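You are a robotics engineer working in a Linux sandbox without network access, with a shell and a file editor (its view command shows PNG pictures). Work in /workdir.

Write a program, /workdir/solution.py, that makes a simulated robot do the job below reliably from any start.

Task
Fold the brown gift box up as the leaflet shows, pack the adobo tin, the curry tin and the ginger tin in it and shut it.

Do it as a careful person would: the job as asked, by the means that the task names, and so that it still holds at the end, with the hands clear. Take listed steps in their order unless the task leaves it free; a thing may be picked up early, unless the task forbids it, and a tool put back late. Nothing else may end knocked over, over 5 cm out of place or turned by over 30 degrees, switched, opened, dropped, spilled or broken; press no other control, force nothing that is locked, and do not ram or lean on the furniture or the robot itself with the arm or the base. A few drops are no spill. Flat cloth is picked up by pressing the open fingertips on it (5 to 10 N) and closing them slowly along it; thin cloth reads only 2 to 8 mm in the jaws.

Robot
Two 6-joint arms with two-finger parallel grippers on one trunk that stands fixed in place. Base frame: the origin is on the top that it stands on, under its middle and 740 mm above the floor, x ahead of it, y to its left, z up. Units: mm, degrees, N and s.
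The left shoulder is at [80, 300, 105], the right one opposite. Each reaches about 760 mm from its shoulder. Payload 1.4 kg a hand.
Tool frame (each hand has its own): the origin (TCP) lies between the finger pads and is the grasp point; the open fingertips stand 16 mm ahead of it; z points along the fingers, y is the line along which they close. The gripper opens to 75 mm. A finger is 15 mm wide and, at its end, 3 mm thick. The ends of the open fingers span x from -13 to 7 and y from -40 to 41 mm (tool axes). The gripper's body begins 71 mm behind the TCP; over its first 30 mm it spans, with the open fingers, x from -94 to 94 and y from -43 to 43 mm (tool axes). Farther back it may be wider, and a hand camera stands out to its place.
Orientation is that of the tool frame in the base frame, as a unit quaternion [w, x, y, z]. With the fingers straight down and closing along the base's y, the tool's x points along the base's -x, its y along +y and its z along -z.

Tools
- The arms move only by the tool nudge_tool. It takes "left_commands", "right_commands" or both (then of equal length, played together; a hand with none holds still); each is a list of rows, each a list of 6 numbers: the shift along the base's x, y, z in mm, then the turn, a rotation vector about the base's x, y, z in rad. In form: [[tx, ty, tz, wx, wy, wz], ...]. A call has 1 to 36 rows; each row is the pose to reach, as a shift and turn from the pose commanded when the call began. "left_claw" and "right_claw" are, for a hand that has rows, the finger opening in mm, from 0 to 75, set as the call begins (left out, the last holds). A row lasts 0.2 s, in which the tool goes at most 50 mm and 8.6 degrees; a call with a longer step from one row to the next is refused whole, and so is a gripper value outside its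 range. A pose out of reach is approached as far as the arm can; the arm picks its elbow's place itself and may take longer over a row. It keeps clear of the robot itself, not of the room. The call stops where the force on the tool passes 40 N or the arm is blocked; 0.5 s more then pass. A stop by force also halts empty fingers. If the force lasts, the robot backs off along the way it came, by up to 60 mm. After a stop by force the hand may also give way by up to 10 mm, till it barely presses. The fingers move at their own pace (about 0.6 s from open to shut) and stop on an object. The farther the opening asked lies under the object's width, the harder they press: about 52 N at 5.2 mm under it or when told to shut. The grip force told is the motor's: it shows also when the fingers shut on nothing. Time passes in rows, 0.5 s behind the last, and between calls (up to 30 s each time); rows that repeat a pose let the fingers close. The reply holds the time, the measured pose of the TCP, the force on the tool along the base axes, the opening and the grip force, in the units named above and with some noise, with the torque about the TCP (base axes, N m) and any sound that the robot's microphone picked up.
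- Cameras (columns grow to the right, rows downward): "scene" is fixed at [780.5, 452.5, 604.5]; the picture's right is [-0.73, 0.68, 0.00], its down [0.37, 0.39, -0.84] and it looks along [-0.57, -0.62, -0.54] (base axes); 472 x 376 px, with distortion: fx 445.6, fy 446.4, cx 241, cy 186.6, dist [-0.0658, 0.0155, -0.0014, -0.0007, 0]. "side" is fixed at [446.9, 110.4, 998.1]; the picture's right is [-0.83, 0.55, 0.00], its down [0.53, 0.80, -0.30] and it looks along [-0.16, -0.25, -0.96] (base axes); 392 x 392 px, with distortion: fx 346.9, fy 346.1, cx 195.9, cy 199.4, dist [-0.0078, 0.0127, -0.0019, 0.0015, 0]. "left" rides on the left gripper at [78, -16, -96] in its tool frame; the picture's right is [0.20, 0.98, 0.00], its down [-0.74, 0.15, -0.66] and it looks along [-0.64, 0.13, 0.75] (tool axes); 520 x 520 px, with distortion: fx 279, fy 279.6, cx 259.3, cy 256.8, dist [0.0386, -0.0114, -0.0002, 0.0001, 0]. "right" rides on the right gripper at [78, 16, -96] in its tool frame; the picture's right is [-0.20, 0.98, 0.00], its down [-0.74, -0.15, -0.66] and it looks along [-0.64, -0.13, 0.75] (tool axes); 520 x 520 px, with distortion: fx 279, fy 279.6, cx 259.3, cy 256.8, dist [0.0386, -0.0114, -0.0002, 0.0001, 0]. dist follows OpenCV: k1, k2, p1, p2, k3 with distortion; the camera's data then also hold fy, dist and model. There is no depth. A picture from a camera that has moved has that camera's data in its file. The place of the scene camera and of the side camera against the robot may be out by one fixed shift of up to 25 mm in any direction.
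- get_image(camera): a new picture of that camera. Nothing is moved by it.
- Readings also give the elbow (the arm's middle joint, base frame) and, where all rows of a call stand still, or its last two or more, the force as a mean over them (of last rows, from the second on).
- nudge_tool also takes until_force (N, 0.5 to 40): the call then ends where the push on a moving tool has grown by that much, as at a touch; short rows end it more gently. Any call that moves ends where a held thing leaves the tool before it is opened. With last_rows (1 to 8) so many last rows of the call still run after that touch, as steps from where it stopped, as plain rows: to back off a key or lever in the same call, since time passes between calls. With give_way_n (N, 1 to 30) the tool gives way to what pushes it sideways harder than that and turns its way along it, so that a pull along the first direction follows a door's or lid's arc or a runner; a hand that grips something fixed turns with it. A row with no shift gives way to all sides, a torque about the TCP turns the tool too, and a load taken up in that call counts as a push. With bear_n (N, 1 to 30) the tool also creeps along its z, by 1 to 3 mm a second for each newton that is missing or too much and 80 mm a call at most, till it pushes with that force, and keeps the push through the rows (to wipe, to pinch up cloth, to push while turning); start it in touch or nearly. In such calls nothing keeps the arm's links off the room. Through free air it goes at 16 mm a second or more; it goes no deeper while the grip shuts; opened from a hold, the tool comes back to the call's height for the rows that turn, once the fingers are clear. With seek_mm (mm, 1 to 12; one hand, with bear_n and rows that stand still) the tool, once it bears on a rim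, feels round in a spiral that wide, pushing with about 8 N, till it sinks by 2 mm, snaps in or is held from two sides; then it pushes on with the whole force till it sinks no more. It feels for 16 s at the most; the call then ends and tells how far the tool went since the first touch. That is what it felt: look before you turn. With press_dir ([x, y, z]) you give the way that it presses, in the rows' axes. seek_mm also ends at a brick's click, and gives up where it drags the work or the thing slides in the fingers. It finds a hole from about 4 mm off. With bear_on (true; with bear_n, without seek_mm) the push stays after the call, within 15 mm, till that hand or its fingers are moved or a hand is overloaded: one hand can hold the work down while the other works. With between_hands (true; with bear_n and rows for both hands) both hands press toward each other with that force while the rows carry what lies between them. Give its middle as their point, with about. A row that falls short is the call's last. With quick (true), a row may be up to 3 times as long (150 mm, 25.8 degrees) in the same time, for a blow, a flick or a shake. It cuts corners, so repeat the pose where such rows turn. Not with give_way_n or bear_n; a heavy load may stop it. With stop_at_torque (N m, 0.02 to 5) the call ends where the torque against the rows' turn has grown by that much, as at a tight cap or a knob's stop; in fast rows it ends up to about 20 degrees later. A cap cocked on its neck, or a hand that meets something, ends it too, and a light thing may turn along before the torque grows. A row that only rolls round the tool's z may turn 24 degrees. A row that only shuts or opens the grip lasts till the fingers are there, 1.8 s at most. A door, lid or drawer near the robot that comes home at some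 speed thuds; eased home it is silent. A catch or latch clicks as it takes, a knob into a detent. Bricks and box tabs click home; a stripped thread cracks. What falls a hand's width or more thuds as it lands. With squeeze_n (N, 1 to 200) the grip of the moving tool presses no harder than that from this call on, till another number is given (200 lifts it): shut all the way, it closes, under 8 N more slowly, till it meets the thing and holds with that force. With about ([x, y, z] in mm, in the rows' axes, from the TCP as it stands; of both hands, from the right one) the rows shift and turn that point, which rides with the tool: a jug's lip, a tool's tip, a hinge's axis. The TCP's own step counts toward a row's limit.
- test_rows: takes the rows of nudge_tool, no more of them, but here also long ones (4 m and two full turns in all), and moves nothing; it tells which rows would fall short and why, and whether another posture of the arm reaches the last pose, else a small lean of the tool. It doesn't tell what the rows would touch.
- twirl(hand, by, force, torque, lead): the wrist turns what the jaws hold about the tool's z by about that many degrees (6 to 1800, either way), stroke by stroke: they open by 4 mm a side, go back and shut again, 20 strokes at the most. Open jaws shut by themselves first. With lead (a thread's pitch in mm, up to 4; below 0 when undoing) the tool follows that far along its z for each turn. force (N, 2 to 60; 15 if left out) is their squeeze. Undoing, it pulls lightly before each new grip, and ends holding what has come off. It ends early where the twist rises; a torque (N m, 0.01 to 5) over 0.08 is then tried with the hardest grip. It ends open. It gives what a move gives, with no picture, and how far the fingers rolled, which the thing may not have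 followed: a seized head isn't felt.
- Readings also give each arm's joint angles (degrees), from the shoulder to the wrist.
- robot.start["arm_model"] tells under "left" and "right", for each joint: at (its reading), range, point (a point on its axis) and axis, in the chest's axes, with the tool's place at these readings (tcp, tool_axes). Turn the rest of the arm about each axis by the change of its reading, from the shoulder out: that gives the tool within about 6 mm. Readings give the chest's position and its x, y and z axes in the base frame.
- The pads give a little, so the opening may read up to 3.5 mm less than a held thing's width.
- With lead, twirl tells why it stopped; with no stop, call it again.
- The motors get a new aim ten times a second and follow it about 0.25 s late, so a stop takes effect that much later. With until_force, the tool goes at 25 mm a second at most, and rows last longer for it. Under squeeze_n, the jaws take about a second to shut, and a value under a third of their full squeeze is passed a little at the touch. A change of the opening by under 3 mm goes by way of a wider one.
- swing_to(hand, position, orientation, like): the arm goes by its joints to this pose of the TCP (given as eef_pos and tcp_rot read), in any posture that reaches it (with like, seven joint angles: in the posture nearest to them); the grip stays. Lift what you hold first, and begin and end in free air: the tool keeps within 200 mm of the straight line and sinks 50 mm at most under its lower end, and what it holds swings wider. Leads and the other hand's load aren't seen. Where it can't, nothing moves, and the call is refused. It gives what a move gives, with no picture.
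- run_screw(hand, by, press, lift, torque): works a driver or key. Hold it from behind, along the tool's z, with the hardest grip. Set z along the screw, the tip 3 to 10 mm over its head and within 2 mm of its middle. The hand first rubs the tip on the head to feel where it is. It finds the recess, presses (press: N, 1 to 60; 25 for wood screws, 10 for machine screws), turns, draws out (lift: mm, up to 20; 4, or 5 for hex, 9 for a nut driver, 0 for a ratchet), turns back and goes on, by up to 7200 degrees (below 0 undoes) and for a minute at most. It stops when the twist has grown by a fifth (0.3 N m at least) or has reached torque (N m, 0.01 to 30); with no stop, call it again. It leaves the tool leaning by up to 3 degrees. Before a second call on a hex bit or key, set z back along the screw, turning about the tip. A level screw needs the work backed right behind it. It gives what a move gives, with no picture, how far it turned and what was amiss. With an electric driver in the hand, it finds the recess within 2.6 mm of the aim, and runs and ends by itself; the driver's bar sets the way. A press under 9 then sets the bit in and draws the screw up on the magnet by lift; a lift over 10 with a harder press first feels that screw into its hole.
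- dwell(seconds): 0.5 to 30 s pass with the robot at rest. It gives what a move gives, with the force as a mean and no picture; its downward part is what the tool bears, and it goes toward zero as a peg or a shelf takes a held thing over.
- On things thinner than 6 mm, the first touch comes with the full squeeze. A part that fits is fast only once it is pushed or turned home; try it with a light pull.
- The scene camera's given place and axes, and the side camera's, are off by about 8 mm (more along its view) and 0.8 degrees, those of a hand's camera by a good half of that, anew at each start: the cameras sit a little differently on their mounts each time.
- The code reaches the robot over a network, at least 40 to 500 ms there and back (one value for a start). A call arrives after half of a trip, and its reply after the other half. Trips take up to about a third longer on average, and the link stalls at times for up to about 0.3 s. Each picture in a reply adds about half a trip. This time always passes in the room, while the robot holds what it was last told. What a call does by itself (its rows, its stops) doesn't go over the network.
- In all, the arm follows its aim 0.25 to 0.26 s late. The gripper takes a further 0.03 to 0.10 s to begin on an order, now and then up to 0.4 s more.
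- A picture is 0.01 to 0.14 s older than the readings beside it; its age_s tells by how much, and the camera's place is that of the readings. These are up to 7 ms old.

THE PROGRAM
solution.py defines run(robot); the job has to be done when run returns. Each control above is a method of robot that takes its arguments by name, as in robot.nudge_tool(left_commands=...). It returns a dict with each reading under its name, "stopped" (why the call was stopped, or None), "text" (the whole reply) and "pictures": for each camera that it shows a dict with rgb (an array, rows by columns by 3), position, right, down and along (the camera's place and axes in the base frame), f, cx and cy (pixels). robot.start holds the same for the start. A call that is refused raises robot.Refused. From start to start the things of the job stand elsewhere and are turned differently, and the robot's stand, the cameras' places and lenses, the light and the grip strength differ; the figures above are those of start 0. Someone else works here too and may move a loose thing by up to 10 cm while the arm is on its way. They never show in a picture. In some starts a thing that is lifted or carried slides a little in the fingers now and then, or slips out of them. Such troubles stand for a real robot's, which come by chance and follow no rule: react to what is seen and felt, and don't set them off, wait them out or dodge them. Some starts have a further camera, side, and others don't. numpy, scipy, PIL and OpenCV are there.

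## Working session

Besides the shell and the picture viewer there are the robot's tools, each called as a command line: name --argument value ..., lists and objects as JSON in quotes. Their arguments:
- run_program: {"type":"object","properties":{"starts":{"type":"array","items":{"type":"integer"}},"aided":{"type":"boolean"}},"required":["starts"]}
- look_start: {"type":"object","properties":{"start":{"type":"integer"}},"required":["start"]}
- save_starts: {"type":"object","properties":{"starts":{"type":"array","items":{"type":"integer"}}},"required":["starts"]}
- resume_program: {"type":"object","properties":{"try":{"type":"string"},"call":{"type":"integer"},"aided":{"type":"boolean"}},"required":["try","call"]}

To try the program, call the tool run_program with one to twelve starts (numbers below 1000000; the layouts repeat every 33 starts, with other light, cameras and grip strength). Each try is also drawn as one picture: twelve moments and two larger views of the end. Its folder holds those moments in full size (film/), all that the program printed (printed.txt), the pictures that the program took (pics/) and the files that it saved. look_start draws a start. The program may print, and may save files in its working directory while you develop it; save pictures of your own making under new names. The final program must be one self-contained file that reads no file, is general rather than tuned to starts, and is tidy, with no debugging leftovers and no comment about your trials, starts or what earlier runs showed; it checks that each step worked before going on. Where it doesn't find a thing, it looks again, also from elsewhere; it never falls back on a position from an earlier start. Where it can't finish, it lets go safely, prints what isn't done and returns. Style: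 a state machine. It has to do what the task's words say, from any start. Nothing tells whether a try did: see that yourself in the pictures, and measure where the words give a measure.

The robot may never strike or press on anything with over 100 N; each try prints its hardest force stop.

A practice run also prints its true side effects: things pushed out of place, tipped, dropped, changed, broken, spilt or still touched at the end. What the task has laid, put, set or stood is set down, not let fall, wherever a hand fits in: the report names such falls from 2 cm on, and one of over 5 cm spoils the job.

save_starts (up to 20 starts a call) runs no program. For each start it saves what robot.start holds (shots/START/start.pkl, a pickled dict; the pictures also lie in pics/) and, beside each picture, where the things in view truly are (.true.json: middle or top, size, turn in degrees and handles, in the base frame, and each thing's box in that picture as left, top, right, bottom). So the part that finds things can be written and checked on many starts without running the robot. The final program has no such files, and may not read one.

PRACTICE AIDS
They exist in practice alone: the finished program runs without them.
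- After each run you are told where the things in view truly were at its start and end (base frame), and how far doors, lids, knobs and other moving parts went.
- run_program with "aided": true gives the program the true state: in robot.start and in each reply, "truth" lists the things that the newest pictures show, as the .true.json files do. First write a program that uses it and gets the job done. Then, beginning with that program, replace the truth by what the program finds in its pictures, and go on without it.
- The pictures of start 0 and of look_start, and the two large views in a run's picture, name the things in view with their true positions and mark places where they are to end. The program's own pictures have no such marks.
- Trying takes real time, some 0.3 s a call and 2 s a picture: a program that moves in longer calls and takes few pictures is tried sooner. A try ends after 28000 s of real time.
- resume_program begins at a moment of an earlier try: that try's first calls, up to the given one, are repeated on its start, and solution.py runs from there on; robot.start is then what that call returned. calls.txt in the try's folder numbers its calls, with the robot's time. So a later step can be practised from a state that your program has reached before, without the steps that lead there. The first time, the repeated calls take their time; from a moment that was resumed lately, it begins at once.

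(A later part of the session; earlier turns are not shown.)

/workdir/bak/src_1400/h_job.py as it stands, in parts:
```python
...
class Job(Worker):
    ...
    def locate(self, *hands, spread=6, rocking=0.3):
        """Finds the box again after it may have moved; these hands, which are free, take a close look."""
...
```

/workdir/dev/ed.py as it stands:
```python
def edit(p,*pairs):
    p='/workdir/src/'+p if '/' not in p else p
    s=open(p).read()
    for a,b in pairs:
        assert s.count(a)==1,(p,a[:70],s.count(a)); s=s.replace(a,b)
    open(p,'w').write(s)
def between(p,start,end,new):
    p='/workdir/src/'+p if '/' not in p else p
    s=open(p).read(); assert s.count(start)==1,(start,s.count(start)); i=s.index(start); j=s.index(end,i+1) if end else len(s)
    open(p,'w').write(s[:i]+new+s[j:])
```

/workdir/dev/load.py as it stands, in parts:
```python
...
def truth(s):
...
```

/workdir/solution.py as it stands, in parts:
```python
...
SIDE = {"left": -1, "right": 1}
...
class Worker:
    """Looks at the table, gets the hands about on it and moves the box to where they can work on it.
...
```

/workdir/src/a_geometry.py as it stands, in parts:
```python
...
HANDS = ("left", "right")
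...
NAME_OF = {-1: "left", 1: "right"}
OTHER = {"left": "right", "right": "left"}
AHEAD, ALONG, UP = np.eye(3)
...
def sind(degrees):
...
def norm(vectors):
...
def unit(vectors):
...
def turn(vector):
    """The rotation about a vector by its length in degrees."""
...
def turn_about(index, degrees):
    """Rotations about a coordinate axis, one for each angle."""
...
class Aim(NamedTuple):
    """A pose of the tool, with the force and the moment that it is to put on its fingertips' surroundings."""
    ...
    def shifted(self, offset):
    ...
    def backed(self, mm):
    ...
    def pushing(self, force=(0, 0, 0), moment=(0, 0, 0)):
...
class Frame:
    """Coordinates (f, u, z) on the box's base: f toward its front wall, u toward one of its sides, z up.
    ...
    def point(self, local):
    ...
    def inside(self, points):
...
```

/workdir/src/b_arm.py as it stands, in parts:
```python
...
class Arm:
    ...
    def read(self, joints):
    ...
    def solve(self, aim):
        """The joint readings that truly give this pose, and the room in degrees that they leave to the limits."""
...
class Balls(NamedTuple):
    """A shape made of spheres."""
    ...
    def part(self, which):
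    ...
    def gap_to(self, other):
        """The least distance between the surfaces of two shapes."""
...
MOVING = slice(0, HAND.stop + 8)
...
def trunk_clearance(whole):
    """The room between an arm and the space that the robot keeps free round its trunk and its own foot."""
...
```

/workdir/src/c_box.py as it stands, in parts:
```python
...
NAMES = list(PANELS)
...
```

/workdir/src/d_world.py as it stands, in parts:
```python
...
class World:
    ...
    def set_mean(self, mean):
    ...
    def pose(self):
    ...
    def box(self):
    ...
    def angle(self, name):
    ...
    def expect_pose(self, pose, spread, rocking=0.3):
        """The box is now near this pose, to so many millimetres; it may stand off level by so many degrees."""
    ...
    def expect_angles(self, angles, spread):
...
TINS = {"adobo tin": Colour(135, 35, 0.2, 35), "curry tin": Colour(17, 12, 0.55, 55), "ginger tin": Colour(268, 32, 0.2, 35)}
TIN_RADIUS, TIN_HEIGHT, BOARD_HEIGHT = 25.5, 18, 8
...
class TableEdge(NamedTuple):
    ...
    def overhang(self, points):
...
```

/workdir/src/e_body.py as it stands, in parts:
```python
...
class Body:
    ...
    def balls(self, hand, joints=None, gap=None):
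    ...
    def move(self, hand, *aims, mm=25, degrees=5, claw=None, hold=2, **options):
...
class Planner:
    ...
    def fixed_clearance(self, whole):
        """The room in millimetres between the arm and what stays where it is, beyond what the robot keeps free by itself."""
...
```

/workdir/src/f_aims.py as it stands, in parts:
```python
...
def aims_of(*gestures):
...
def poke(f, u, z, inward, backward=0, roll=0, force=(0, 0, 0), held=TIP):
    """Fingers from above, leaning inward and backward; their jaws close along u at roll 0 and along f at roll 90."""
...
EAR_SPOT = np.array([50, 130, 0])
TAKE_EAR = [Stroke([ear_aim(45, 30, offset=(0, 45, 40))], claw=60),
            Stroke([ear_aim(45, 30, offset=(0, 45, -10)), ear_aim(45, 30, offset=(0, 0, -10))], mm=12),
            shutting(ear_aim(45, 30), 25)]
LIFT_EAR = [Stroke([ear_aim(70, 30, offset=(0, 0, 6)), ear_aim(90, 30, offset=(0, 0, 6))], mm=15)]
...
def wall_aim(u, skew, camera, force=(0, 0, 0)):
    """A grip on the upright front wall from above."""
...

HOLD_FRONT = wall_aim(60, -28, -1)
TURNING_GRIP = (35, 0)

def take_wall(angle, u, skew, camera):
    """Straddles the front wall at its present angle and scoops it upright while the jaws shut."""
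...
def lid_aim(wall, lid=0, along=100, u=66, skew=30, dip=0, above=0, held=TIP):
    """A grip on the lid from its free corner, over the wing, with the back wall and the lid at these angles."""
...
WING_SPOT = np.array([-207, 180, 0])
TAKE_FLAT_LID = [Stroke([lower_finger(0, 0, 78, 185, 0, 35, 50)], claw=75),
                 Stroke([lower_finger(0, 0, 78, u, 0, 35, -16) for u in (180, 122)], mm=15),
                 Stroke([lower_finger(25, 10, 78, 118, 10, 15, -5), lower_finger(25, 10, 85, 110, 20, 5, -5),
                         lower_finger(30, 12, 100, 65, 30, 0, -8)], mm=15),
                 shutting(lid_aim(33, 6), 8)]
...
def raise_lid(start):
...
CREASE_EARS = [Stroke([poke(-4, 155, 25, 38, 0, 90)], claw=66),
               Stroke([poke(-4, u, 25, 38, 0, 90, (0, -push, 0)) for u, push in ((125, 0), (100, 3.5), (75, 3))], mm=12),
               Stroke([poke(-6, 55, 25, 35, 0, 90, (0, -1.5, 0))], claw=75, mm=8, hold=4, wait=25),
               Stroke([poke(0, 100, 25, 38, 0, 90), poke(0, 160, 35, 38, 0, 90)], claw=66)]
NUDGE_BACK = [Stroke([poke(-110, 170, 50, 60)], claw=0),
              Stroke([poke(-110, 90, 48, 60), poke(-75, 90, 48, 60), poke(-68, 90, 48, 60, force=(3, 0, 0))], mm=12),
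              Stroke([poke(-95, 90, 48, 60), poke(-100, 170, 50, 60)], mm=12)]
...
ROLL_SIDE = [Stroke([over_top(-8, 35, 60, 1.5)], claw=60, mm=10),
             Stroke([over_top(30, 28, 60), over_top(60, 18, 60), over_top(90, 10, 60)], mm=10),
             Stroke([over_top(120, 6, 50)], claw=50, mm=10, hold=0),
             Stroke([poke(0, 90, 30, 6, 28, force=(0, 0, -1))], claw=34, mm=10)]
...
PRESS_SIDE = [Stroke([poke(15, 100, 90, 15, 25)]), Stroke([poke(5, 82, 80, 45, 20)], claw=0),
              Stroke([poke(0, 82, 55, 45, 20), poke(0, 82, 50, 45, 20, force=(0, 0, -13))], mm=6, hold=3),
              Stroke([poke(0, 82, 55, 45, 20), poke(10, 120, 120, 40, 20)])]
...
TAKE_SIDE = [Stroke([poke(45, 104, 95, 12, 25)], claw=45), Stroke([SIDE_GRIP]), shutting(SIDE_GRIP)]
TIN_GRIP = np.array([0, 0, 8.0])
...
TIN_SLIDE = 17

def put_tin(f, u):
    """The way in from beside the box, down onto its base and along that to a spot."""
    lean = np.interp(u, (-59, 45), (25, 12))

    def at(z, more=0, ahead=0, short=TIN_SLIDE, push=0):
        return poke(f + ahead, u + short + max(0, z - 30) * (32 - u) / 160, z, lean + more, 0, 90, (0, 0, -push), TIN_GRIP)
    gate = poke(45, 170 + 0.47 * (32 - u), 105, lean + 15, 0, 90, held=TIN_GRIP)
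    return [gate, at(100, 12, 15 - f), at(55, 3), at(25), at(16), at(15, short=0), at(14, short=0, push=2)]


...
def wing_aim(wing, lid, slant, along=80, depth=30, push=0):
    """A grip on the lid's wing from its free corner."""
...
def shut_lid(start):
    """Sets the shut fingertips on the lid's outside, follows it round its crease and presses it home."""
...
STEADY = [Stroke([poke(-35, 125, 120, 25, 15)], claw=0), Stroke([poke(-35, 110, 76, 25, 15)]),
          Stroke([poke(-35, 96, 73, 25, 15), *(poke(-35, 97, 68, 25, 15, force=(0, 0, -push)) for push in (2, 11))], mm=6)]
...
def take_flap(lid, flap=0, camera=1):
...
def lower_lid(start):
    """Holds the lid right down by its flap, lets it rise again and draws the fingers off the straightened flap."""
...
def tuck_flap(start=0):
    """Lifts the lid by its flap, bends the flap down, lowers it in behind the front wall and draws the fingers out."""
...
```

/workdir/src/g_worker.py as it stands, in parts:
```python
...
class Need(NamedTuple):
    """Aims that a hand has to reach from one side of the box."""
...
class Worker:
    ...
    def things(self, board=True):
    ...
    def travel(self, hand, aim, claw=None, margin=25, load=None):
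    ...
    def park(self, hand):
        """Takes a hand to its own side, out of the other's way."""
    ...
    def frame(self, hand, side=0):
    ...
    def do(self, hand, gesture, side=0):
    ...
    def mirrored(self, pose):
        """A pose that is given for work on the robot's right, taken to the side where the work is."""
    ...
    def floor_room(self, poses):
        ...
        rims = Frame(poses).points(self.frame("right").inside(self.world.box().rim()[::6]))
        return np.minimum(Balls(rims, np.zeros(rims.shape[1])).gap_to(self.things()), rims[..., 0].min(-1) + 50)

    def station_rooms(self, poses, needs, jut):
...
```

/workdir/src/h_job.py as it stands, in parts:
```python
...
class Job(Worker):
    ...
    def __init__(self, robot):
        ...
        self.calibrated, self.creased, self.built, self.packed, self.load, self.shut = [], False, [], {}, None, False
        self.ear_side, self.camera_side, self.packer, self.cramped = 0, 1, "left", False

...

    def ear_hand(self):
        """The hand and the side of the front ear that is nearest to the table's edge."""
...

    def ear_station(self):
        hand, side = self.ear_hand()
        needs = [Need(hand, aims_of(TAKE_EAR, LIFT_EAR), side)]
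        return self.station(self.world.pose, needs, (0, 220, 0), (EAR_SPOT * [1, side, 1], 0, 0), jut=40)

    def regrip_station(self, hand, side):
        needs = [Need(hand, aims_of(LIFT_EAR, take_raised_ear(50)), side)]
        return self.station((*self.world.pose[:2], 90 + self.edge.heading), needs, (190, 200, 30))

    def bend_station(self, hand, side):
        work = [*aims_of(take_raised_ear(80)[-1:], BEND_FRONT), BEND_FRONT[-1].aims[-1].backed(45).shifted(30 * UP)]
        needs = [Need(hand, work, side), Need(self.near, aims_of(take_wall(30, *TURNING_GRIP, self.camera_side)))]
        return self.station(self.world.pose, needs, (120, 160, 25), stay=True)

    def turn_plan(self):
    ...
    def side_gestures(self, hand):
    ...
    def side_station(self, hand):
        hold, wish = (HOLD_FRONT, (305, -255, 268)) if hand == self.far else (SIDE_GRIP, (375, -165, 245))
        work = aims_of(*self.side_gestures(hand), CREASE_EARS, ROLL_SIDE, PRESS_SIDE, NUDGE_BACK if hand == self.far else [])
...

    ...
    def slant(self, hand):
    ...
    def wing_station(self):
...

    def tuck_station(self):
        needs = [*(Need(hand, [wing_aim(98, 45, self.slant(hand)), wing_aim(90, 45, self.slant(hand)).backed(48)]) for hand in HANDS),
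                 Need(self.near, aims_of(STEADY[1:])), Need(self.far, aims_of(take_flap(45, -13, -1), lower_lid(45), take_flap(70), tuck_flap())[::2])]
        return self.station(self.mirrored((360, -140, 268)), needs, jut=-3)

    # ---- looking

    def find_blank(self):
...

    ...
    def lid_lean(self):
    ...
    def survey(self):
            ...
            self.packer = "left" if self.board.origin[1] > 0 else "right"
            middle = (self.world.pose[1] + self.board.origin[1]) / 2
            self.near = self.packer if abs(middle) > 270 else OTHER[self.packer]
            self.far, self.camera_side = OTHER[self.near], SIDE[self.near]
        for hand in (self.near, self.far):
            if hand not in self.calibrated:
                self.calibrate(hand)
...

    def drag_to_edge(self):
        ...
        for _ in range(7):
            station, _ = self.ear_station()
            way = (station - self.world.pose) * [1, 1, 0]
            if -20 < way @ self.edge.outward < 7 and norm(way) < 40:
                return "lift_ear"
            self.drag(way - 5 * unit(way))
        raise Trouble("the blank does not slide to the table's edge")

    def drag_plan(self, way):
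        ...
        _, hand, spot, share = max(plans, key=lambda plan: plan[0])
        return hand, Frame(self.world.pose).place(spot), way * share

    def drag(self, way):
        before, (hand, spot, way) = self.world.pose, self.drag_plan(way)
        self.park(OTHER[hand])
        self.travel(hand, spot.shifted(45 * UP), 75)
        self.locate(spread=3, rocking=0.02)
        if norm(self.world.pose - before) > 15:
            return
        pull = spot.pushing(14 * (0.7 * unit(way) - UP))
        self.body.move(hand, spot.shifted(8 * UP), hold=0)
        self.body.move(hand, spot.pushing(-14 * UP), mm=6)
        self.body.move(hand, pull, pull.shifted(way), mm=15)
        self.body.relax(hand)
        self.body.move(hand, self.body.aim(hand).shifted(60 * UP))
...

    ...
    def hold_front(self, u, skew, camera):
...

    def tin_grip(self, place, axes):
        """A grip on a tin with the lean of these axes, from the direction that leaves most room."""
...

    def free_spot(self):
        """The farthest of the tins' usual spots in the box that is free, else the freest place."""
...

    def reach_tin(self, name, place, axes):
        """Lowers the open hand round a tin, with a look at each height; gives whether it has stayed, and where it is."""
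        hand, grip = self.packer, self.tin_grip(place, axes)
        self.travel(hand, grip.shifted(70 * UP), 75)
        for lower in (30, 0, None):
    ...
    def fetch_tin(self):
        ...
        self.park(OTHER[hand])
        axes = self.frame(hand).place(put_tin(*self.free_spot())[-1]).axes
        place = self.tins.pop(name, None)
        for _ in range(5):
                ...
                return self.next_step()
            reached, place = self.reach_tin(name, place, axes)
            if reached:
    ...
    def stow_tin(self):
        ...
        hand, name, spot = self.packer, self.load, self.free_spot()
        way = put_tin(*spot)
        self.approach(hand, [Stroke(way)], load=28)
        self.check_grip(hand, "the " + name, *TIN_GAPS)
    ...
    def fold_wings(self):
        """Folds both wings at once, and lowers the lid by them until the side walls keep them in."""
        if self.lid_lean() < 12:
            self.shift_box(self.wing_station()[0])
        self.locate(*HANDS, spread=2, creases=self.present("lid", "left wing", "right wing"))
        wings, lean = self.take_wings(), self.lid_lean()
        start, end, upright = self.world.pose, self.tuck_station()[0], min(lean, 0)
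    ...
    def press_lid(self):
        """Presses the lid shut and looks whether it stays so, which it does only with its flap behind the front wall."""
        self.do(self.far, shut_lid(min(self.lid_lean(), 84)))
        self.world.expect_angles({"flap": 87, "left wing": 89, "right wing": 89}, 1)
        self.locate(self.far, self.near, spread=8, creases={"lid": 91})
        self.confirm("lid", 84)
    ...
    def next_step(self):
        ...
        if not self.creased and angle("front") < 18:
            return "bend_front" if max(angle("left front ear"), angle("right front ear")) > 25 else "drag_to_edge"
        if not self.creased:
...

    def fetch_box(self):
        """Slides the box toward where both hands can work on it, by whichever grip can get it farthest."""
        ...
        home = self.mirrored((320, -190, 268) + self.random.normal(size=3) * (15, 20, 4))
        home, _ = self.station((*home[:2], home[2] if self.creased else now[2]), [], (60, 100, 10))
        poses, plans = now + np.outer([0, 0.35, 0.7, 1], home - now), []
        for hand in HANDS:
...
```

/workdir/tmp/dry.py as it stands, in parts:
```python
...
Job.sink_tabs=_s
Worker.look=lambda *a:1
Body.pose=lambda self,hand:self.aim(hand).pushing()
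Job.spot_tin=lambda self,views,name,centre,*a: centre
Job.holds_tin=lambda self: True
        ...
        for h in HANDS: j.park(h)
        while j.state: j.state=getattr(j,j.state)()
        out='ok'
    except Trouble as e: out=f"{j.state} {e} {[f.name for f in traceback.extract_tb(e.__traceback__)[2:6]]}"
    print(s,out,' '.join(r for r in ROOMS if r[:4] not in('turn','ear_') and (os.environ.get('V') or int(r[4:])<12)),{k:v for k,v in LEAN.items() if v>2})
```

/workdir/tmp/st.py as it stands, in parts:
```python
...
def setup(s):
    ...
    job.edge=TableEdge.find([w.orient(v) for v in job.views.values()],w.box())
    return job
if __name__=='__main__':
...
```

```bash
cd /workdir && cat > tmp/tg.py <<'E'
__name__='x'; exec(open('tmp/st.py').read())
j=setup(23); h='left'; arm=j.body.arms[h]
for place in ([139,182,17],[137,166,17],[150,200,17],[170,230,17],[190,300,17],[100,130,17],[116,598,17],[130,65,17]):
  place=np.array(place,float); t=str(place[:2].astype(int))
  for lean in (-25,-12,0,12,25,37):
    best=[]
    for side in (0,-8,8):
        axes=poke(0,0,0,lean,side,90).axes
        turned=turn_about(2,np.arange(0,360,5.0))@axes; grips=Aim(place+3.5*UP-turned@TIN_GRIP,turned); rooms=[]
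        for lift in (0,70):
            q,room=arm.solve(grips.shifted(lift*UP)); sh=j.body.balls(h,q,75); rooms+=[2*room,trunk_clearance(sh)]
        best.append(np.min(rooms,0).max())
    t+=f"  {lean}: {best[0]:.0f}/{max(best):.0f}"
  print(t)
E
python3 tmp/tg.py; python3 - <<'E'
exec(open('/workdir/dev/load.py').read())
print(sorted((int(norm(np.array(truth(s)[n]['centre'][:2])-(80,300))),s,n[0]) for s in range(33) for n in TINS)[:12])
E
```

```text
[139 182]  -25: 13/17  -12: 20/24  0: 28/28  12: 17/19  25: 5/8  37: -4/-3
[137 166]  -25: 15/19  -12: 21/26  0: 31/31  12: 20/23  25: 9/12  37: -2/0
[150 200]  -25: 14/16  -12: 19/23  0: 21/22  12: 11/13  25: -1/0  37: -6/-4
[170 230]  -25: 12/14  -12: 18/21  0: 17/21  12: 7/8  25: -5/-2  37: -10/-5
[190 300]  -25: 12/14  -12: 18/21  0: 18/21  12: 7/11  25: -6/-3  37: -11/-6
[100 130]  -25: 15/19  -12: 23/27  0: 34/34  12: 24/26  25: 13/16  37: 2/2
[116 598]  -25: 50/63  -12: 44/57  0: 36/54  12: 59/65  25: 83/86  37: 83/85
[130  65]  -25: 48/50  -12: 43/43  0: 37/46  12: 28/37  25: 43/50  37: 50/53
[(131, 6, 'a'), (131, 23, 'a'), (138, 13, 'a'), (141, 26, 'a'), (145, 8, 'a'), (148, 0, 'g'), (152, 19, 'g'), (156, 4, 'c'), (156, 4, 'g'), (160, 22, 'g'), (167, 2, 'a'), (172, 10, 'a')]
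```

```bash
cd /workdir && cat > tmp/e1.py <<'E'
exec(open('dev/ed.py').read())
edit('f_aims.py',
('''def put_tin(f, u):
    """The way in from beside the box, down onto its base and along that to a spot."""
    lean = np.interp(u, (-59, 45), (25, 12))

    def at(z, more=0, ahead=0, short=TIN_SLIDE, push=0):
        return poke(f + ahead, u + short + max(0, z - 30) * (32 - u) / 160, z, lean + more, 0, 90, (0, 0, -push), TIN_GRIP)
''','''def tin_lean(u):
    """How far the fingers have to lean at a spot in the box for the gripper to clear the walls."""
    return np.interp(u, (-59, 45), (25, 12))


def put_tin(f, u, tilt=0):
    """The way in from beside the box, down onto its base and along that to a spot, for a tin that is tilted so far."""
    lean, rise = tin_lean(u), TIN_RADIUS * sind(tilt)

    def at(z, more=0, ahead=0, short=TIN_SLIDE, push=0):
        return poke(f + ahead, u + short + max(0, z - 30) * (32 - u) / 160, z + rise, lean + more, 0, 90, (0, 0, -push), TIN_GRIP)
'''))
between('h_job.py','    def tin_grip(','    def free_spot(','''    def tin_grip(self, place):
        """A grip on a tin from the direction that leaves most room, and by how much it leans less than it will in the box."""
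        planner, lean, choices = self.planner(self.packer, board=False), tin_lean(self.free_spot()[1]), []
        for tilt in (0, 6, 12, 18):
            turned = turn_about(2, np.arange(0, 360, 10.0)) @ poke(0, 0, 0, lean - tilt, 0, 90).axes
            grips, rooms = Aim(place + 3.5 * UP - turned @ TIN_GRIP, turned), []
            for lift in (0, 70):
                joints, room = self.body.arms[self.packer].solve(grips.shifted(lift * UP))
                shape = self.body.balls(self.packer, joints, 75)
                rooms += [2 * room, trunk_clearance(shape), 2 * planner.fixed_clearance(shape) + 25,
                          2 * planner.box.gap_to(shape.part(MOVING)) + 15]
            least = np.minimum(rooms, 40).min(0)
            best = (least + 0.1 * np.minimum(rooms, 60).mean(0)).argmax()
            choices.append((min(least[best], 9) - tilt / 10, Aim(grips.place[best], turned[best]), tilt))
        return max(choices, key=lambda choice: choice[0])[1:]

''')
edit('h_job.py',
('def reach_tin(self, name, place, axes):','def reach_tin(self, name, place):'),
('        hand, grip = self.packer, self.tin_grip(place, axes)\n','        hand, (grip, self.tilt) = self.packer, self.tin_grip(place)\n'),
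('        axes = self.frame(hand).place(put_tin(*self.free_spot())[-1]).axes\n',''),
('self.reach_tin(name, place, axes)','self.reach_tin(name, place)'),
('way = put_tin(*spot)\n','way = put_tin(*spot, self.tilt)\n'),
('self.ear_side, self.camera_side, self.packer, self.cramped = 0, 1, "left", False','self.ear_side, self.camera_side, self.packer, self.tilt, self.cramped = 0, 1, "left", 0, False'),
('take_flap(70), tuck_flap())[::2])]','take_flap(70), tuck_flap())[::2]),\n                 Need(self.far, aims_of(shut_lid(70))[::4])]'),
('''        self.do(self.far, shut_lid(min(self.lid_lean(), 84)))
''','''        press = shut_lid(min(self.lid_lean(), 84))
        hand = max((self.far, self.near), key=lambda hand: min(0, np.min(self.rooms(self.world.pose[None], [Need(hand, aims_of(press))]))))
        self.do(hand, press)
'''),
('''        self.locate(self.far, self.near, spread=8, creases={"lid": 91})''','''        self.locate(hand, OTHER[hand], spread=8, creases={"lid": 91})'''))
E
python3 tmp/e1.py; cat > tmp/t2.py <<'E'
__name__='x'; exec(open('tmp/st.py').read())
for s in (23,26,19,14):
    j=setup(s); j.built=list(HANDS); j.world.expect_pose(j.mirrored((348,-135,252)),3)
    j.world.expect_angles({n:90 for n in NAMES[1:] if not n.endswith(('lid','wing','flap'))},1)
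    for h in HANDS: j.park(h)
    print(s,[ (g[1]) for g in [j.tin_grip(j.tins[n]) for n in TINS]],end=' ')
    for k in range(4):
        st,room=j.tuck_station(); print(st.round(),round(room),[round(np.min(j.rooms(st[None],[Need(h,aims_of(shut_lid(70)))]))) for h in (j.far,j.near)],end=' | ')
    print()
E
python3 tmp/t2.py
```

```text
23 [12, 0, 0] [ 348. -114.  268.] 12 [66, 25] | [ 349. -120.  268.] 13 [71, 21] | [ 338. -128.  265.] 11 [75, 26] | [ 348. -123.  268.] 12 [72, 21] | 
26 [6, 0, 0] [ 323. -124.  265.] 12 [102, 29] | [ 349. -120.  268.] 14 [101, 21] | [ 343. -123.  267.] 13 [100, 23] | [406. -87. 275.] 14 [95, 0] | 
19 [0, 0, 0] [ 330. -114.  268.] 13 [101, 22] | [ 349. -120.  268.] 14 [101, 16] | [ 344. -117.  269.] 14 [104, 16] | [363. -76. 274.] 8 [76, 16] | 
14 [0, 0, 0] [347. 118. -88.] 15 [102, 26] | [329. 129. -86.] 14 [101, 29] | [344. 126. -87.] 12 [99, 26] | [328. 125. -87.] 15 [105, 28] | 
```

```bash
cd /workdir && cat > tmp/t3.py <<'E'
__name__='x'; exec(open('tmp/st.py').read())
for s in (27,15):
    j=setup(s); print(s,'edge',round(j.edge.heading),round(j.edge.distance),'pose',j.world.pose.round())
    for h in HANDS: j.park(h)
    for side in (1,-1):
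      for hand in HANDS:
        res=[]
        for yaw in np.arange(-30,200,15.0):
            t=np.arange(-600,600,25.0); along=np.cross(UP,j.edge.outward)
            poses=np.c_[np.outer(t,along[:2]),np.full(len(t),yaw)]
            beyond=j.edge.overhang(Frame(poses).point(EAR_SPOT*[1,side,1])); poses[:,:2]-=np.outer(beyond,j.edge.outward[:2])
            r=np.array(j.station_rooms(poses,[Need(hand,aims_of(TAKE_EAR,LIFT_EAR),side)],40)); b=r.min(0).argmax()
            if r.min(0)[b]>-25: res.append(f"{poses[b].round().astype(int)}:{r[0,b]:.0f},{r[1,b]:.0f},{r[2:,b].min():.0f}")
        print(' side',side,hand,' '.join(res))
E
python3 tmp/t3.py
```

```text
27 edge 0 520 pose [ 268. -310.  125.]
 side 1 left [412  -1  60]:-9,66,-14 [438 -76  75]:-9,58,15 [470  74  90]:-9,51,50 [506  -1 105]:-9,-9,45
 side 1 right [ 411 -601   60]:155,66,-8 [ 437 -501   75]:168,58,95 [ 469 -601   90]:207,51,60 [ 505 -426  105]:236,-9,115
 side -1 left [506 274  75]:-6,-8,26 [471 449  90]:51,51,42 [439 424 105]:43,59,19
 side -1 right [ 504 -276   75]:94,-8,-5 [ 469 -226   90]:62,51,52 [ 437 -176  105]:2,59,24 [412  -1 120]:-9,66,-11
15 edge -45 319 pose [225. -41.  18.]
 side 1 left [ 202 -134   30]:17,58,28 [296 -86  45]:74,50,74 [ 303 -129   60]:48,-10,110
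 side 1 right 
 side -1 left [409 -22  30]:-8,-8,46 [491 108  45]:-8,51,106 [504 166  60]:-10,59,29
 side -1 right [409 -22  30]:-8,-8,16 [384   3  45]:-5,51,9 [326 -10  60]:7,59,-4 [290  -9  75]:9,67,38 [277   5  90]:1,74,75 [269  12 105]:1,82,114 [269  13 120]:13,88,101 [275   6 135]:53,91,85 [216 -76 150]:31,61,33 [ 181 -147  165]:-8,31,-7
```

```bash
cd /workdir && sed -n '/def side_hand/,/def fold_ears/p' src/h_job.py; cat > tmp/t4.py <<'E'
__name__='x'; exec(open('tmp/st.py').read())
for s in (15,27):
    j=setup(s); print(s,'edge',round(j.edge.heading),round(j.edge.distance),'pose',j.world.pose.round())
    j.world.expect_angles({'front':88},1)
    for h in HANDS: j.park(h)
    for taker in HANDS:
     for side in (1,-1):
      for cam in (1,-1):
        res=[]
        for yaw in np.arange(150,390,10.0):
            t=np.repeat(np.arange(-600,600,25.0),2); along=np.cross(UP,j.edge.outward)
            poses=np.c_[np.outer(t,along[:2]),np.full(len(t),yaw)]
            beyond=j.edge.overhang(Frame(poses).point(WING_SPOT*[1,side,1]))-np.tile([28,60],len(t)//2); poses[:,:2]-=np.outer(beyond,j.edge.outward[:2])
            needs=[Need(OTHER[taker], [wall_aim(*TURNING_GRIP, cam)],-side),Need(taker, aims_of(TAKE_FLAT_LID, raise_lid(0), crease_back(lid_aim(92))),side)]
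            r=np.array(j.station_rooms(poses,needs,15)); b=r.min(0).argmax()
            res.append((r.min(0)[b],f"{poses[b].round().astype(int)}:{r[0,b]:.0f},{r[1,b]:.0f},{r[2:4,b].min():.0f},{r[4:,b].min():.0f}"))
        print(' taker',taker,'side',side,'cam',cam,' '.join(x[1] for x in sorted(res)[::-1][:3]))
E
python3 tmp/t4.py; cat runs/098_start81/film.png >/dev/null
```

```text
    def side_hand(self):
        """The hand whose side of the box is the next to build."""
        return self.near if self.built else self.far

    def hold_side(self):
        self.take(self.far, TAKE_SIDE, "the side wall", 5, 14)

    def present_side(self, hand):
        """The other hand takes the box, if it hasn't got it, and holds it down where this one can build its side."""
        if OTHER[hand] in self.holders:
            return
        self.park(hand)
        if self.built:
            self.hold_side()
        else:
            self.hold_front(60, -28, -1)
        self.carry(OTHER[hand], self.side_station(hand)[0])
        self.seat(OTHER[hand], 12)
        self.locate(hand, spread=10, rocking=0.6, creases=self.present(hand + " back ear"))

    def fold_ears(self):
15 edge -45 319 pose [225. -41.  18.]
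 taker left side 1 cam 1 [ 541 -120  150]:177,-223,-222,-104 [527 -71 160]:165,-183,-237,-208 [512 -20 170]:149,-136,-269,-327
 taker left side 1 cam -1 [ 505 -155  150]:217,-223,-260,-238 [ 491 -106  160]:206,-183,-285,-364 [494 -37 170]:170,-136,-433,-410
 taker left side -1 cam 1 [  56 -341  260]:8,-35,-46,-54 [  54 -410  270]:36,-89,-65,-54 [ 123 -409  280]:74,-139,-124,-62
 taker left side -1 cam -1 [  74 -323  260]:26,-35,-17,-51 [  54 -410  270]:36,-89,21,-54 [ 123 -409  280]:74,-139,8,-62
 taker right side 1 cam 1 [371  52 210]:24,47,11,1 [158  54 270]:1,167,13,-4 [345  78 220]:-6,99,38,1
 taker right side 1 cam -1 [449 115 200]:16,24,34,26 [389  69 210]:14,47,57,20 [460 281 230]:-5,162,15,39
 taker right side -1 cam 1 [  88 -124  150]:-97,92,-16,-113 [  72 -108  160]:-114,111,-12,-121 [ 61 -97 170]:-129,125,-19,-126
 taker right side -1 cam -1 [  88 -124  150]:-97,92,-19,-113 [  72 -108  160]:-114,111,-50,-121 [ 61 -97 170]:-129,125,-57,-126
27 edge 0 520 pose [ 268. -310.  125.]
 taker left side 1 cam 1 [279 349 300]:-6,174,-550,-557 [292 324 290]:-8,173,-490,-569 [313 324 280]:-9,166,-556,-578
 taker left side 1 cam -1 [279 299 300]:-8,174,-623,-614 [274 299 310]:-7,171,-537,-629 [292 274 290]:-9,173,-601,-660
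 taker left side -1 cam 1 [ 459 -176  300]:9,-6,35,0 [506 -76 310]:-7,-61,34,33 [ 553 -151  320]:34,-113,-23,69
 taker left side -1 cam -1 [ 459 -176  300]:9,-6,62,0 [506 -76 310]:-7,-61,32,33 [ 553 -151  320]:34,-113,-49,69
 taker right side 1 cam 1 [458 149 240]:-6,-5,47,12 [504 -51 230]:81,-60,-13,-54 [553 174 220]:-8,-112,-28,30
 taker right side 1 cam -1 [458 149 240]:-6,-5,58,12 [504 -51 230]:81,-60,-39,-54 [553 174 220]:-8,-112,-43,30
 taker right side -1 cam 1 [ 278 -351  240]:140,174,-555,-548 [ 291 -326  250]:99,173,-496,-560 [ 312 -326  260]:89,166,-563,-571
 taker right side -1 cam -1 [ 273 -301  230]:125,171,-543,-620 [ 278 -301  240]:97,174,-629,-605 [ 276 -326  220]:117,163,-577,-651
```

```bash
cd /workdir && cat > tmp/e1.py <<'E'
exec(open('dev/ed.py').read())
between('h_job.py','    def ear_hand(','    def regrip_station(','''    def ear_station(self):
        """Where a front ear hangs over the table's edge within a hand's reach; the blank is turned only if it has to be."""
        nearest = -1 if self.frame("right").axes[:, 1] @ self.edge.outward < 0.17 else 1
        plans = []
        for side, turning in ((self.ear_side or nearest, 0), (nearest, 40), (-nearest, 40)):
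            needs = [Need(NAME_OF[-side], aims_of(TAKE_EAR, LIFT_EAR), side)]
            station, room = self.station(self.world.pose, needs, (0, 220, turning), (EAR_SPOT * [1, side, 1], 0, 0), jut=40)
            plans.append((room, side, station))
            if room > 5:
                break
        _, self.ear_side, station = max(plans, key=lambda plan: plan[0])
        return station

''')
edit('h_job.py',
('''            station, _ = self.ear_station()
            way = (station - self.world.pose) * [1, 1, 0]
            if -20 < way @ self.edge.outward < 7 and norm(way) < 40:
                return "lift_ear"
            self.drag(way - 5 * unit(way))
''','''            way = self.ear_station() - self.world.pose
            shift = way * [1, 1, 0]
            if -20 < shift @ self.edge.outward < 7 and norm(shift) < 40 and abs(way[2]) < 3:
                return "lift_ear"
            self.drag(way - 5 * unit(shift))
'''),
('''        return hand, Frame(self.world.pose).place(spot), way * share

    def drag(self, way):
        before, (hand, spot, way) = self.world.pose, self.drag_plan(way)
        self.park(OTHER[hand])
        self.travel(hand, spot.shifted(45 * UP), 75)
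''','''        return hand, spot, way * share

    def drag(self, way):
        """Presses the open fingertips on the blank and slides it by this shift and turn."""
        before, (hand, spot, way) = self.world.pose, self.drag_plan(way)
        start, end = (Frame(pose).place(spot) for pose in (before, before + way))
        self.park(OTHER[hand])
        self.travel(hand, start.shifted(45 * UP), 75)
'''),
('''        pull = spot.pushing(14 * (0.7 * unit(way) - UP))
        self.body.move(hand, spot.shifted(8 * UP), hold=0)
        self.body.move(hand, spot.pushing(-14 * UP), mm=6)
        self.body.move(hand, pull, pull.shifted(way), mm=15)
''','''        pull = 14 * (0.7 * unit(end.tip - start.tip) - UP)
        self.body.move(hand, start.shifted(8 * UP), hold=0)
        self.body.move(hand, start.pushing(-14 * UP), mm=6)
        self.body.move(hand, start.pushing(pull), end.pushing(pull), mm=15)
'''),
('''        hand, side = self.ear_hand()
        ear = NAME_OF[side] + " front ear"
''','''        side = self.ear_side
        hand, ear = NAME_OF[-side], NAME_OF[side] + " front ear"
'''),
('''            middle = (self.world.pose[1] + self.board.origin[1]) / 2
            self.near = self.packer if abs(middle) > 270 else OTHER[self.packer]
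''','''            middle = (self.world.pose[1] + self.board.origin[1]) / 2
            self.near = self.packer if abs(middle) > 270 else OTHER[self.packer]
            if abs(self.edge.heading) > 25:
                self.near = "left" if self.edge.heading < 0 else "right"
'''))
E
python3 tmp/e1.py; sed -i 's/^    return job/    if abs(job.edge.heading)>25: job.near,job.far="left","right"\n    return job/' tmp/st.py; sed -i "s/if r\[:4\] not in('turn','ear_') and/if r[:4] not in('turn',) and/" tmp/dry.py; grep -n "def unit" -A3 src/a_geometry.py; (V=1 timeout 400 python3 tmp/dry.py 15 > tmp/d1.txt 2>&1 &  V=1 timeout 400 python3 tmp/dry.py 27 > tmp/d2.txt 2>&1; wait); cat tmp/d1.txt tmp/d2.txt
```

```text
52:def unit(vectors):
53-    vectors = np.asarray(vectors, float)
54-    return vectors / np.maximum(norm(vectors), 1e-9)[..., None]
55-
15 fold_ears the place [449. 182. 103.] is out of reach ['present_side', 'hold_front', 'take', 'do'] ear_-86[ 121 -183   18] ear_25[ 239 -109   34] ear_25[ 215 -124   31] ear_25[ 214 -124   31] regr13[285 -14  79] bend-6[275  52 104] lid_25[404  64 209] {}
27 ok ear_-78[405  -6 125] ear_25[ 448 -204  100] ear_8[ 438 -187  105] ear_8[ 438 -186  105] ear_8[ 438 -187  105] regr21[ 295 -242   70] bend25[ 300 -298   86] lid_-3[ 455 -157  -61] side23[ 320 -276  -98] side25[ 380 -160 -113] pack23[ 383  -96 -100] wing14[ 383  -96 -100] tuck9[358 -92 -88] {'fold_ears': 6}
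```

```bash
cd /workdir && python3 - <<'E'
s=open('tmp/dry.py').read()
s=s.replace("        while j.state: j.state=getattr(j,j.state)()\n","""        while j.state:
            try: j.state=getattr(j,j.state)()
            except Cramped as e:
                j.setbacks+=1; ROOMS.append(f"TRBL0{j.state}:{traceback.extract_tb(e.__traceback__)[2].name}" if os.environ.get('V') else 'TRBL0')
                if j.setbacks>2: raise
                j.cramped=True; j.state='recover'
""").replace("Worker.look=lambda *a:1","Worker.look=lambda *a:1\nWorld.track=lambda *a:None\nBody.picture=lambda *a:None")
open('tmp/dry.py','w').write(s)
E
V=1 timeout 400 python3 tmp/dry.py 15; sed -n '/class Planner/,$p' src/e_body.py
```

```text
15 ok ear_-86[ 121 -183   18] ear_25[ 239 -109   34] ear_25[ 215 -124   31] ear_25[ 214 -124   31] regr13[285 -14  79] bend-6[275  52 104] lid_25[404  64 209] TRBL0fold_ears:present_side fetc-4[257 260 274] side-4[260 255 263] side-9[369 152 295] pack25[307  36 271] wing14[307  36 271] tuck12[369  86 266] {}
class Planner:
    """Finds ways through free air for one arm, among the box, the tins and the rest of the robot."""
    LEVERS = np.array([6, 6, 5, 3.5, 3, 1.6])

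    def __init__(self, body, hand, box, things, bounds, gap, load=None):
        self.body, self.hand, self.box, self.things, self.bounds, self.gap, self.load = body, hand, box, things, bounds, gap, load
        self.arm, self.other = body.arms[hand], body.balls(OTHER[hand])

    def fixed_clearance(self, whole):
        """The room in millimetres between the arm and what stays where it is, beyond what the robot keeps free by itself."""
        moving, (low, high) = whole.part(MOVING), self.bounds
        walls = np.minimum(moving.centres[..., :2] - low, high - moving.centres[..., :2]).min(-1) - moving.radii
        return np.min([walls.min(-1), moving.gap_to(self.things), trunk_clearance(whole)], axis=0)

    def clearance(self, joints):
        whole = self.body.balls(self.hand, joints, self.gap)
        moving = whole.part(MOVING)
        rooms = [self.fixed_clearance(whole), (moving.centres[..., 2] - moving.radii).min(-1), self.box.gap_to(moving),
                 moving.gap_to(self.other) - 25]
        if self.load:
            load = Balls(self.arm.true(joints).tip[..., None, :], np.array([self.load]))
            rooms += [self.box.gap_to(load), load.gap_to(self.things)]
        return np.min(rooms, axis=0)

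    def way(self, end, margin, random):
        """Corners in joint space that lead from where the arm is aimed to these joint readings."""
        ends = np.array([self.body.goal[self.hand][:6], end])
        rooms = self.clearance(ends)

        def clear(joints):
            needed = np.minimum(margin, (rooms - 2 + 0.12 * norm((joints[:, None] - ends) * self.LEVERS)).min(1))
            return self.clearance(joints) >= needed

        def passable(start, stop):
            return clear(np.linspace(start, stop, 3 + int(norm((stop - start) * self.LEVERS) / 18))).all()

        if passable(*ends):
            return [end]
        for scatter in (12, 25, 45):
            nodes = self.vias(ends, scatter, random)
            nodes = np.vstack([ends, nodes[clear(nodes)][:110]])
            lengths, tried = norm((nodes[:, None] - nodes) * self.LEVERS) + 60, set()
            while len(tried) < 220:
                distances, before = dijkstra(lengths, indices=0, return_predecessors=True)
                if np.isinf(distances[1]):
                    break
                route = [1]
                while route[0]:
                    route.insert(0, before[route[0]])
                for pair in sorted(set(zip(route, route[1:])) - tried):
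                    tried.add(pair)
                    if not passable(*nodes[list(pair)]):
                        lengths[pair] = lengths[pair[::-1]] = np.inf
                        break
                else:
                    return list(nodes[route[1:]])
        if margin > 8:
            return self.way(end, margin / 2, random)
        raise Cramped(f"there is no free way for the {self.hand} arm")

    def vias(self, ends, scatter, random):
        """Joint readings to pass through: the ends backed off and lifted, and random ones round the way between them."""
        poses = [self.arm.true(joints) for joints in ends]
        near = [self.arm.solve(pose.backed(back).shifted(UP * lift)) for pose in poses
                for back, lift in ((40, 0), (80, 0), (0, 45), (0, 90), (50, 50), (90, 70))]
        near = np.vstack([*(joints for joints, room in near if room > 3), ends])
        first, second = near[random.integers(len(near), size=(2, 500))]
        between = first + (second - first) * random.uniform(size=(500, 1)) + random.normal(size=(500, 6)) * scatter * [0.7, 0.7, 0.7, 1, 1, 1]
        return np.vstack([near[:-2], np.clip(between, self.arm.limits[:, 0] + 6, self.arm.limits[:, 1] - 6)])
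```

```bash
cd /workdir && cat > tmp/e1.py <<'E'
exec(open('dev/ed.py').read())
edit('h_job.py',
('''    # ---- looking
''','''    def cast_arms(self, plan):
        """Lets the arms swap their parts if the station of a plan has no room, and clearly more the other way round."""
        room = plan()[1]
        if room < 0:
            self.near, self.far = self.far, self.near
            if plan()[1] < room + 5:
                self.near, self.far = self.far, self.near

    # ---- looking
'''))
E
python3 tmp/e1.py; sed -n '/def crease_back(self)/,/def side_hand/p' src/h_job.py
```

```text
    def crease_back(self):
        """Bends the back wall far over for a while, so that it stays upright afterwards."""
        self.park(self.near)
        self.perform(self.far, crease_back(self.frame(self.far).local(self.body.pose(self.far))))
        self.release(self.far, 60, 100)
        self.world.expect_angles({"lid": 0, "left wing": 0, "right wing": 0}, 4)
        self.locate(*HANDS, spread=6, creases={"back": 85, "front": 48, "left back ear": -20, "right back ear": -20})
        self.confirm("back", 75)
        self.creased = True
        return "fold_ears"

    def side_hand(self):
```

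```bash
cd /workdir && cat > tmp/e1.py <<'E'
exec(open('dev/ed.py').read())
edit('h_job.py',
('''        self.creased = True
        return "fold_ears"''','''        self.creased = True
        self.cast_arms(lambda: min(map(self.side_station, HANDS), key=lambda plan: plan[1]))
        return "fold_ears"'''),
('''        if self.lid_lean() < 12:
            self.shift_box(self.wing_station()[0])
''','''        if self.lid_lean() < 12:
            self.cast_arms(self.tuck_station)
            self.shift_box(self.wing_station()[0])
'''))
E
python3 tmp/e1.py; (V=1 timeout 400 python3 tmp/dry.py 15 > tmp/d1.txt 2>&1 &  V=1 timeout 400 python3 tmp/dry.py 23 > tmp/d2.txt 2>&1; wait); cat tmp/d1.txt tmp/d2.txt; python3 tmp/tr.py 98 81 84 92 | cut -c1-150
```

```text
15 fold_ears the place [ 155. -102.   34.] is out of reach ['present_side', 'hold_front', 'take', 'do'] ear_-86[ 121 -183   18] ear_25[ 239 -109   34] ear_25[ 215 -124   31] ear_25[ 214 -124   31] regr13[285 -14  79] bend-6[275  52 104] lid_25[404  64 209] side-9[370 151 295] side-4[252 238 259] side1[254 -72 267] side8[280 -37 267] TRBL0fold_ears:present_side fetc10[218 -76 269] TRBL0fold_ears:present_side fetc14[247 -50 260] TRBL0fold_ears:present_side {'fold_ears': 13}
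23 ok ear_25[ 389 -219  107] ear_25[ 389 -219  107] ear_25[ 389 -219  107] ear_25[ 389 -219  107] regr25[ 364 -175   74] bend25[ 342 -265   91] lid_25[ 376 -202  -69] side25[ 305 -255  -92] side25[ 376 -159 -114] side25[ 305 -255  -92] side25[ 371 -152 -112] pack25[ 333 -129 -109] tuck10[ 358 -105  -89] wing14[ 333 -129 -109] tuck14[ 323 -123  -94] {}
84 r tip[93 34 10] off[-2 -1 -2] rot[0 0 0] gap74.8  
85 r tip[66 41 35] off[ 2  6 -1] rot[ 2  0 -1] gap2.3<0  
86 r tip[28 26 36] off[-5  4 -2] rot[ 1  2 -1] gap2.3  
87 r tip[-77  15  39] off[-6 -2 -1] rot[-1  2  0] gap2.3  
88 r tip[ 47 170  43] off[ 40 -95   1] rot[  0  -1 -18] gap1.9  
89 l tip[152 341 130] off[0 4 0] rot[0 0 0] gap74.9 r tip[ 46 170  43] off[ 40 -94   1] rot[  0  -1 -18] gap1.9  
90 r tip[ 46 170  42] off[0 0 0] rot[0 0 0] gap1.9  
91 r tip[ 46 170  43] off[ 0 -1  0] rot[0 0 0] gap31.9<32 sq200  
92 r tip[ 45 169 153] off[ 0 -2  0] rot[0 0 0] gap32.2  
```

```bash
cd /workdir && cat > tmp/e1.py <<'E'
exec(open('dev/ed.py').read())
edit('g_worker.py',
('''        return np.minimum(Balls(rims, np.zeros(rims.shape[1])).gap_to(self.things()), rims[..., 0].min(-1) + 50)
''','''        beside = Balls(rims, np.zeros(rims.shape[1])).gap_to(self.things())
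        across = np.maximum((abs(self.board.inside(rims)[..., :2]) - (50, 140)).max(-1), rims[..., 2] - 45).min(-1)
        return np.minimum(beside + 2 * np.minimum(across, 0), rims[..., 0].min(-1) + 50)
'''))
E
python3 tmp/e1.py; cat > tmp/t5.py <<'E'
__name__='x'; exec(open('tmp/st.py').read())
j=setup(15); j.world.expect_angles({'front':88,'back':85,'right front ear':50},1)
for h in HANDS: j.park(h)
rng=np.random.default_rng(0)
def best(needs,jut,label):
    poses=np.c_[rng.uniform(150,520,1500),rng.uniform(-250,250,1500),rng.uniform(200,340,1500)]
    for k in range(4):
        r=np.array(j.station_rooms(poses,needs,jut)); o=np.argsort(-r.min(0)); b=o[0]
        if k<3: poses=np.vstack([poses[o[:10]],np.repeat(poses[o[:10]],30,0)+rng.normal(size=(300,3))*np.array([1,1,.3])*(20,10,4)[k]])
    print(label,poses[b].round(),'floor %.0f support %.0f arms %.0f'%(r[0,b],r[1,b],r[2:,b].min()))
for near in HANDS:
    j.near,j.far=near,OTHER[near]; hand=j.far
    work=aims_of(*j.side_gestures(hand),CREASE_EARS,ROLL_SIDE,PRESS_SIDE,NUDGE_BACK)
    best([Need(near,[HOLD_FRONT]),Need(hand,work[::2])],5,f'near {near} first side')
    best([Need(near,aims_of(take_wall(50,60,-28,-1))),Need(hand,work[::2])],5,f'near {near} first side with take')
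    best([Need(near,aims_of(take_wall(50,60,-28,-1)))],5,f'near {near} take only')
    needs=[*(Need(h,[wing_aim(98,45,j.slant(h)),wing_aim(90,45,j.slant(h)).backed(48)]) for h in HANDS),Need(j.near,aims_of(STEADY[1:])),Need(j.far,aims_of(take_flap(45,-13,-1),lower_lid(45),take_flap(70),tuck_flap())[::2]),Need(j.far,aims_of(shut_lid(70))[::4])]
    m=j.world.mean.copy(); j.world.expect_angles({n:90 for n in NAMES[1:] if not n.endswith(('lid','wing','flap'))},1); best(needs,-3,f'near {near} tuck'); j.world.set_mean(m)
E
python3 tmp/t5.py
```

```text
near left first side [142.  67. 304.] floor 13 support 183 arms 8
near left first side with take [149.  67. 305.] floor 19 support 179 arms 4
near left take only [217. -72. 232.] floor 82 support 69 arms 62
near left tuck [357. 101. 269.] floor 17 support 44 arms 15
near right first side [248. -72. 269.] floor 73 support 5 arms 5
near right first side with take [264. -59. 273.] floor 57 support 2 arms 2
near right take only [204.  72. 310.] floor 62 support 148 arms 62
near right tuck [282. -81. 267.] floor 205 support -32 arms -32
```

```bash
cd /workdir && cat > tmp/e1.py <<'E'
exec(open('dev/ed.py').read())
edit('h_job.py',
('''        home, _ = self.station((*home[:2], home[2] if self.creased else now[2]), [], (60, 100, 10))
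''','''        home, _ = self.station((*home[:2], home[2] if self.creased else now[2]), [self.next_hold()], (70, 140, 15))
'''),
('''    def fetch_box(self):''','''    def next_hold(self):
        """The grip by which the box is to be held or carried next."""
        if self.built:
            return Need(self.far, aims_of(TAKE_SIDE))
        grip = HOLDING_GRIP if self.creased else (*TURNING_GRIP, self.camera_side)
        return Need(self.near, aims_of(take_wall(self.world.angle("front"), *grip)))

    def fetch_box(self):'''),
('self.hold_front(60, -28, -1)','self.hold_front(*HOLDING_GRIP)'),
('hold, wish = (HOLD_FRONT, (305','hold, wish = (wall_aim(*HOLDING_GRIP), (305'))
edit('f_aims.py',('HOLD_FRONT = wall_aim(60, -28, -1)\n','HOLDING_GRIP = (60, -28, -1)\n'))
E
python3 tmp/e1.py; grep -n HOLD_FRONT src/*; (V=1 timeout 400 python3 tmp/dry.py 15 > tmp/d1.txt 2>&1 &  V=1 timeout 400 python3 tmp/dry.py 27 > tmp/d2.txt 2>&1; wait); cat tmp/d1.txt tmp/d2.txt
```

```text
15 ok ear_-86[ 121 -183   18] ear_25[ 239 -109   34] ear_25[ 215 -124   31] ear_25[ 214 -124   31] regr13[285 -14  79] bend-19[246   9  94] lid_25[410  73 209] side-48[309 -15 277] side-86[268 258 283] side-13[ 236 -109  271] side-21[382 -11 241] TRBL0fold_ears:present_side fetc-26[310 -35 271] side4[250 -66 270] side25[283  -7 273] pack25[242 -37 262] tuck-48[377  -3 282] tuck12[347 110 270] wing14[242 -37 262] tuck13[353 105 270] {'turn_round': 3}
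27 ok ear_-100[405 -54 125] ear_25[ 448 -204  100] ear_8[ 438 -187  105] ear_8[ 438 -186  105] ear_8[ 438 -187  105] regr11[ 354 -243   70] bend25[ 366 -294   75] lid_-4[ 457 -172  -60] side25[ 274 -288 -103] side16[ 429 -172 -112] side24[ 270 -285 -104] side25[ 382 -160 -114] pack22[ 331 -124  -98] tuck9[ 433 -106  -81] wing14[ 331 -124  -98] tuck10[ 453 -165  -82] {'fold_ears': 9}
```

```bash
cd /workdir && python3 - <<'E'
exec(open('dev/load.py').read())
c=[tuple(truth(s)['brown gift box']['centre'][:2]) for s in (4,9,24,32)]
open('tmp/x2.py','w').write(f'''SETBACKS = 6
_wi = Worker.__init__
def _noside(self, robot):
    _wi(self, robot)
    for t in robot.start.get("truth") or []:
        if t["name"] == "brown gift box" and min(norm(np.array({c}) - t["centre"][:2])) < 3:
            self.views.pop("side"); self.fixed = ["scene"]; print("NO SIDE"); break
Worker.__init__ = _noside
''')
E
cat dev/b.sh; cp -r src bak/src_0030; dev/b.sh tmp/x2.py; python3 -m pyflakes solution.py 2>&1 | head -5; tail -12 solution.py
```

```text
#!/bin/bash
# b.sh [extra files]: development build
cd /workdir; cat src/*.py dev/debug.py "$@" > solution.py; python3 -c "exec(open('solution.py').read())"
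python3.13: No module named pyflakes
        note(traceback.format_exc()[-900:])
    finally:
        open("notes.txt", "w").write("\n".join(NOTES) + "\n"); print(line[-1:], "setbacks", job.setbacks, f"cpu {time.process_time():.0f}")
        pickle.dump({"log": rec.log, "fits": FITS, "start": {k: v for k, v in robot.start.items() if k != "pictures"}}, open("log.pkl", "wb"))
SETBACKS = 6
_wi = Worker.__init__
def _noside(self, robot):
    _wi(self, robot)
    for t in robot.start.get("truth") or []:
        if t["name"] == "brown gift box" and min(norm(np.array([(281.0, -108.0), (244.0, 203.0), (325.0, 6.0), (248.0, 128.0)]) - t["centre"][:2])) < 3:
            self.views.pop("side"); self.fixed = ["scene"]; print("NO SIDE"); break
Worker.__init__ = _noside
```

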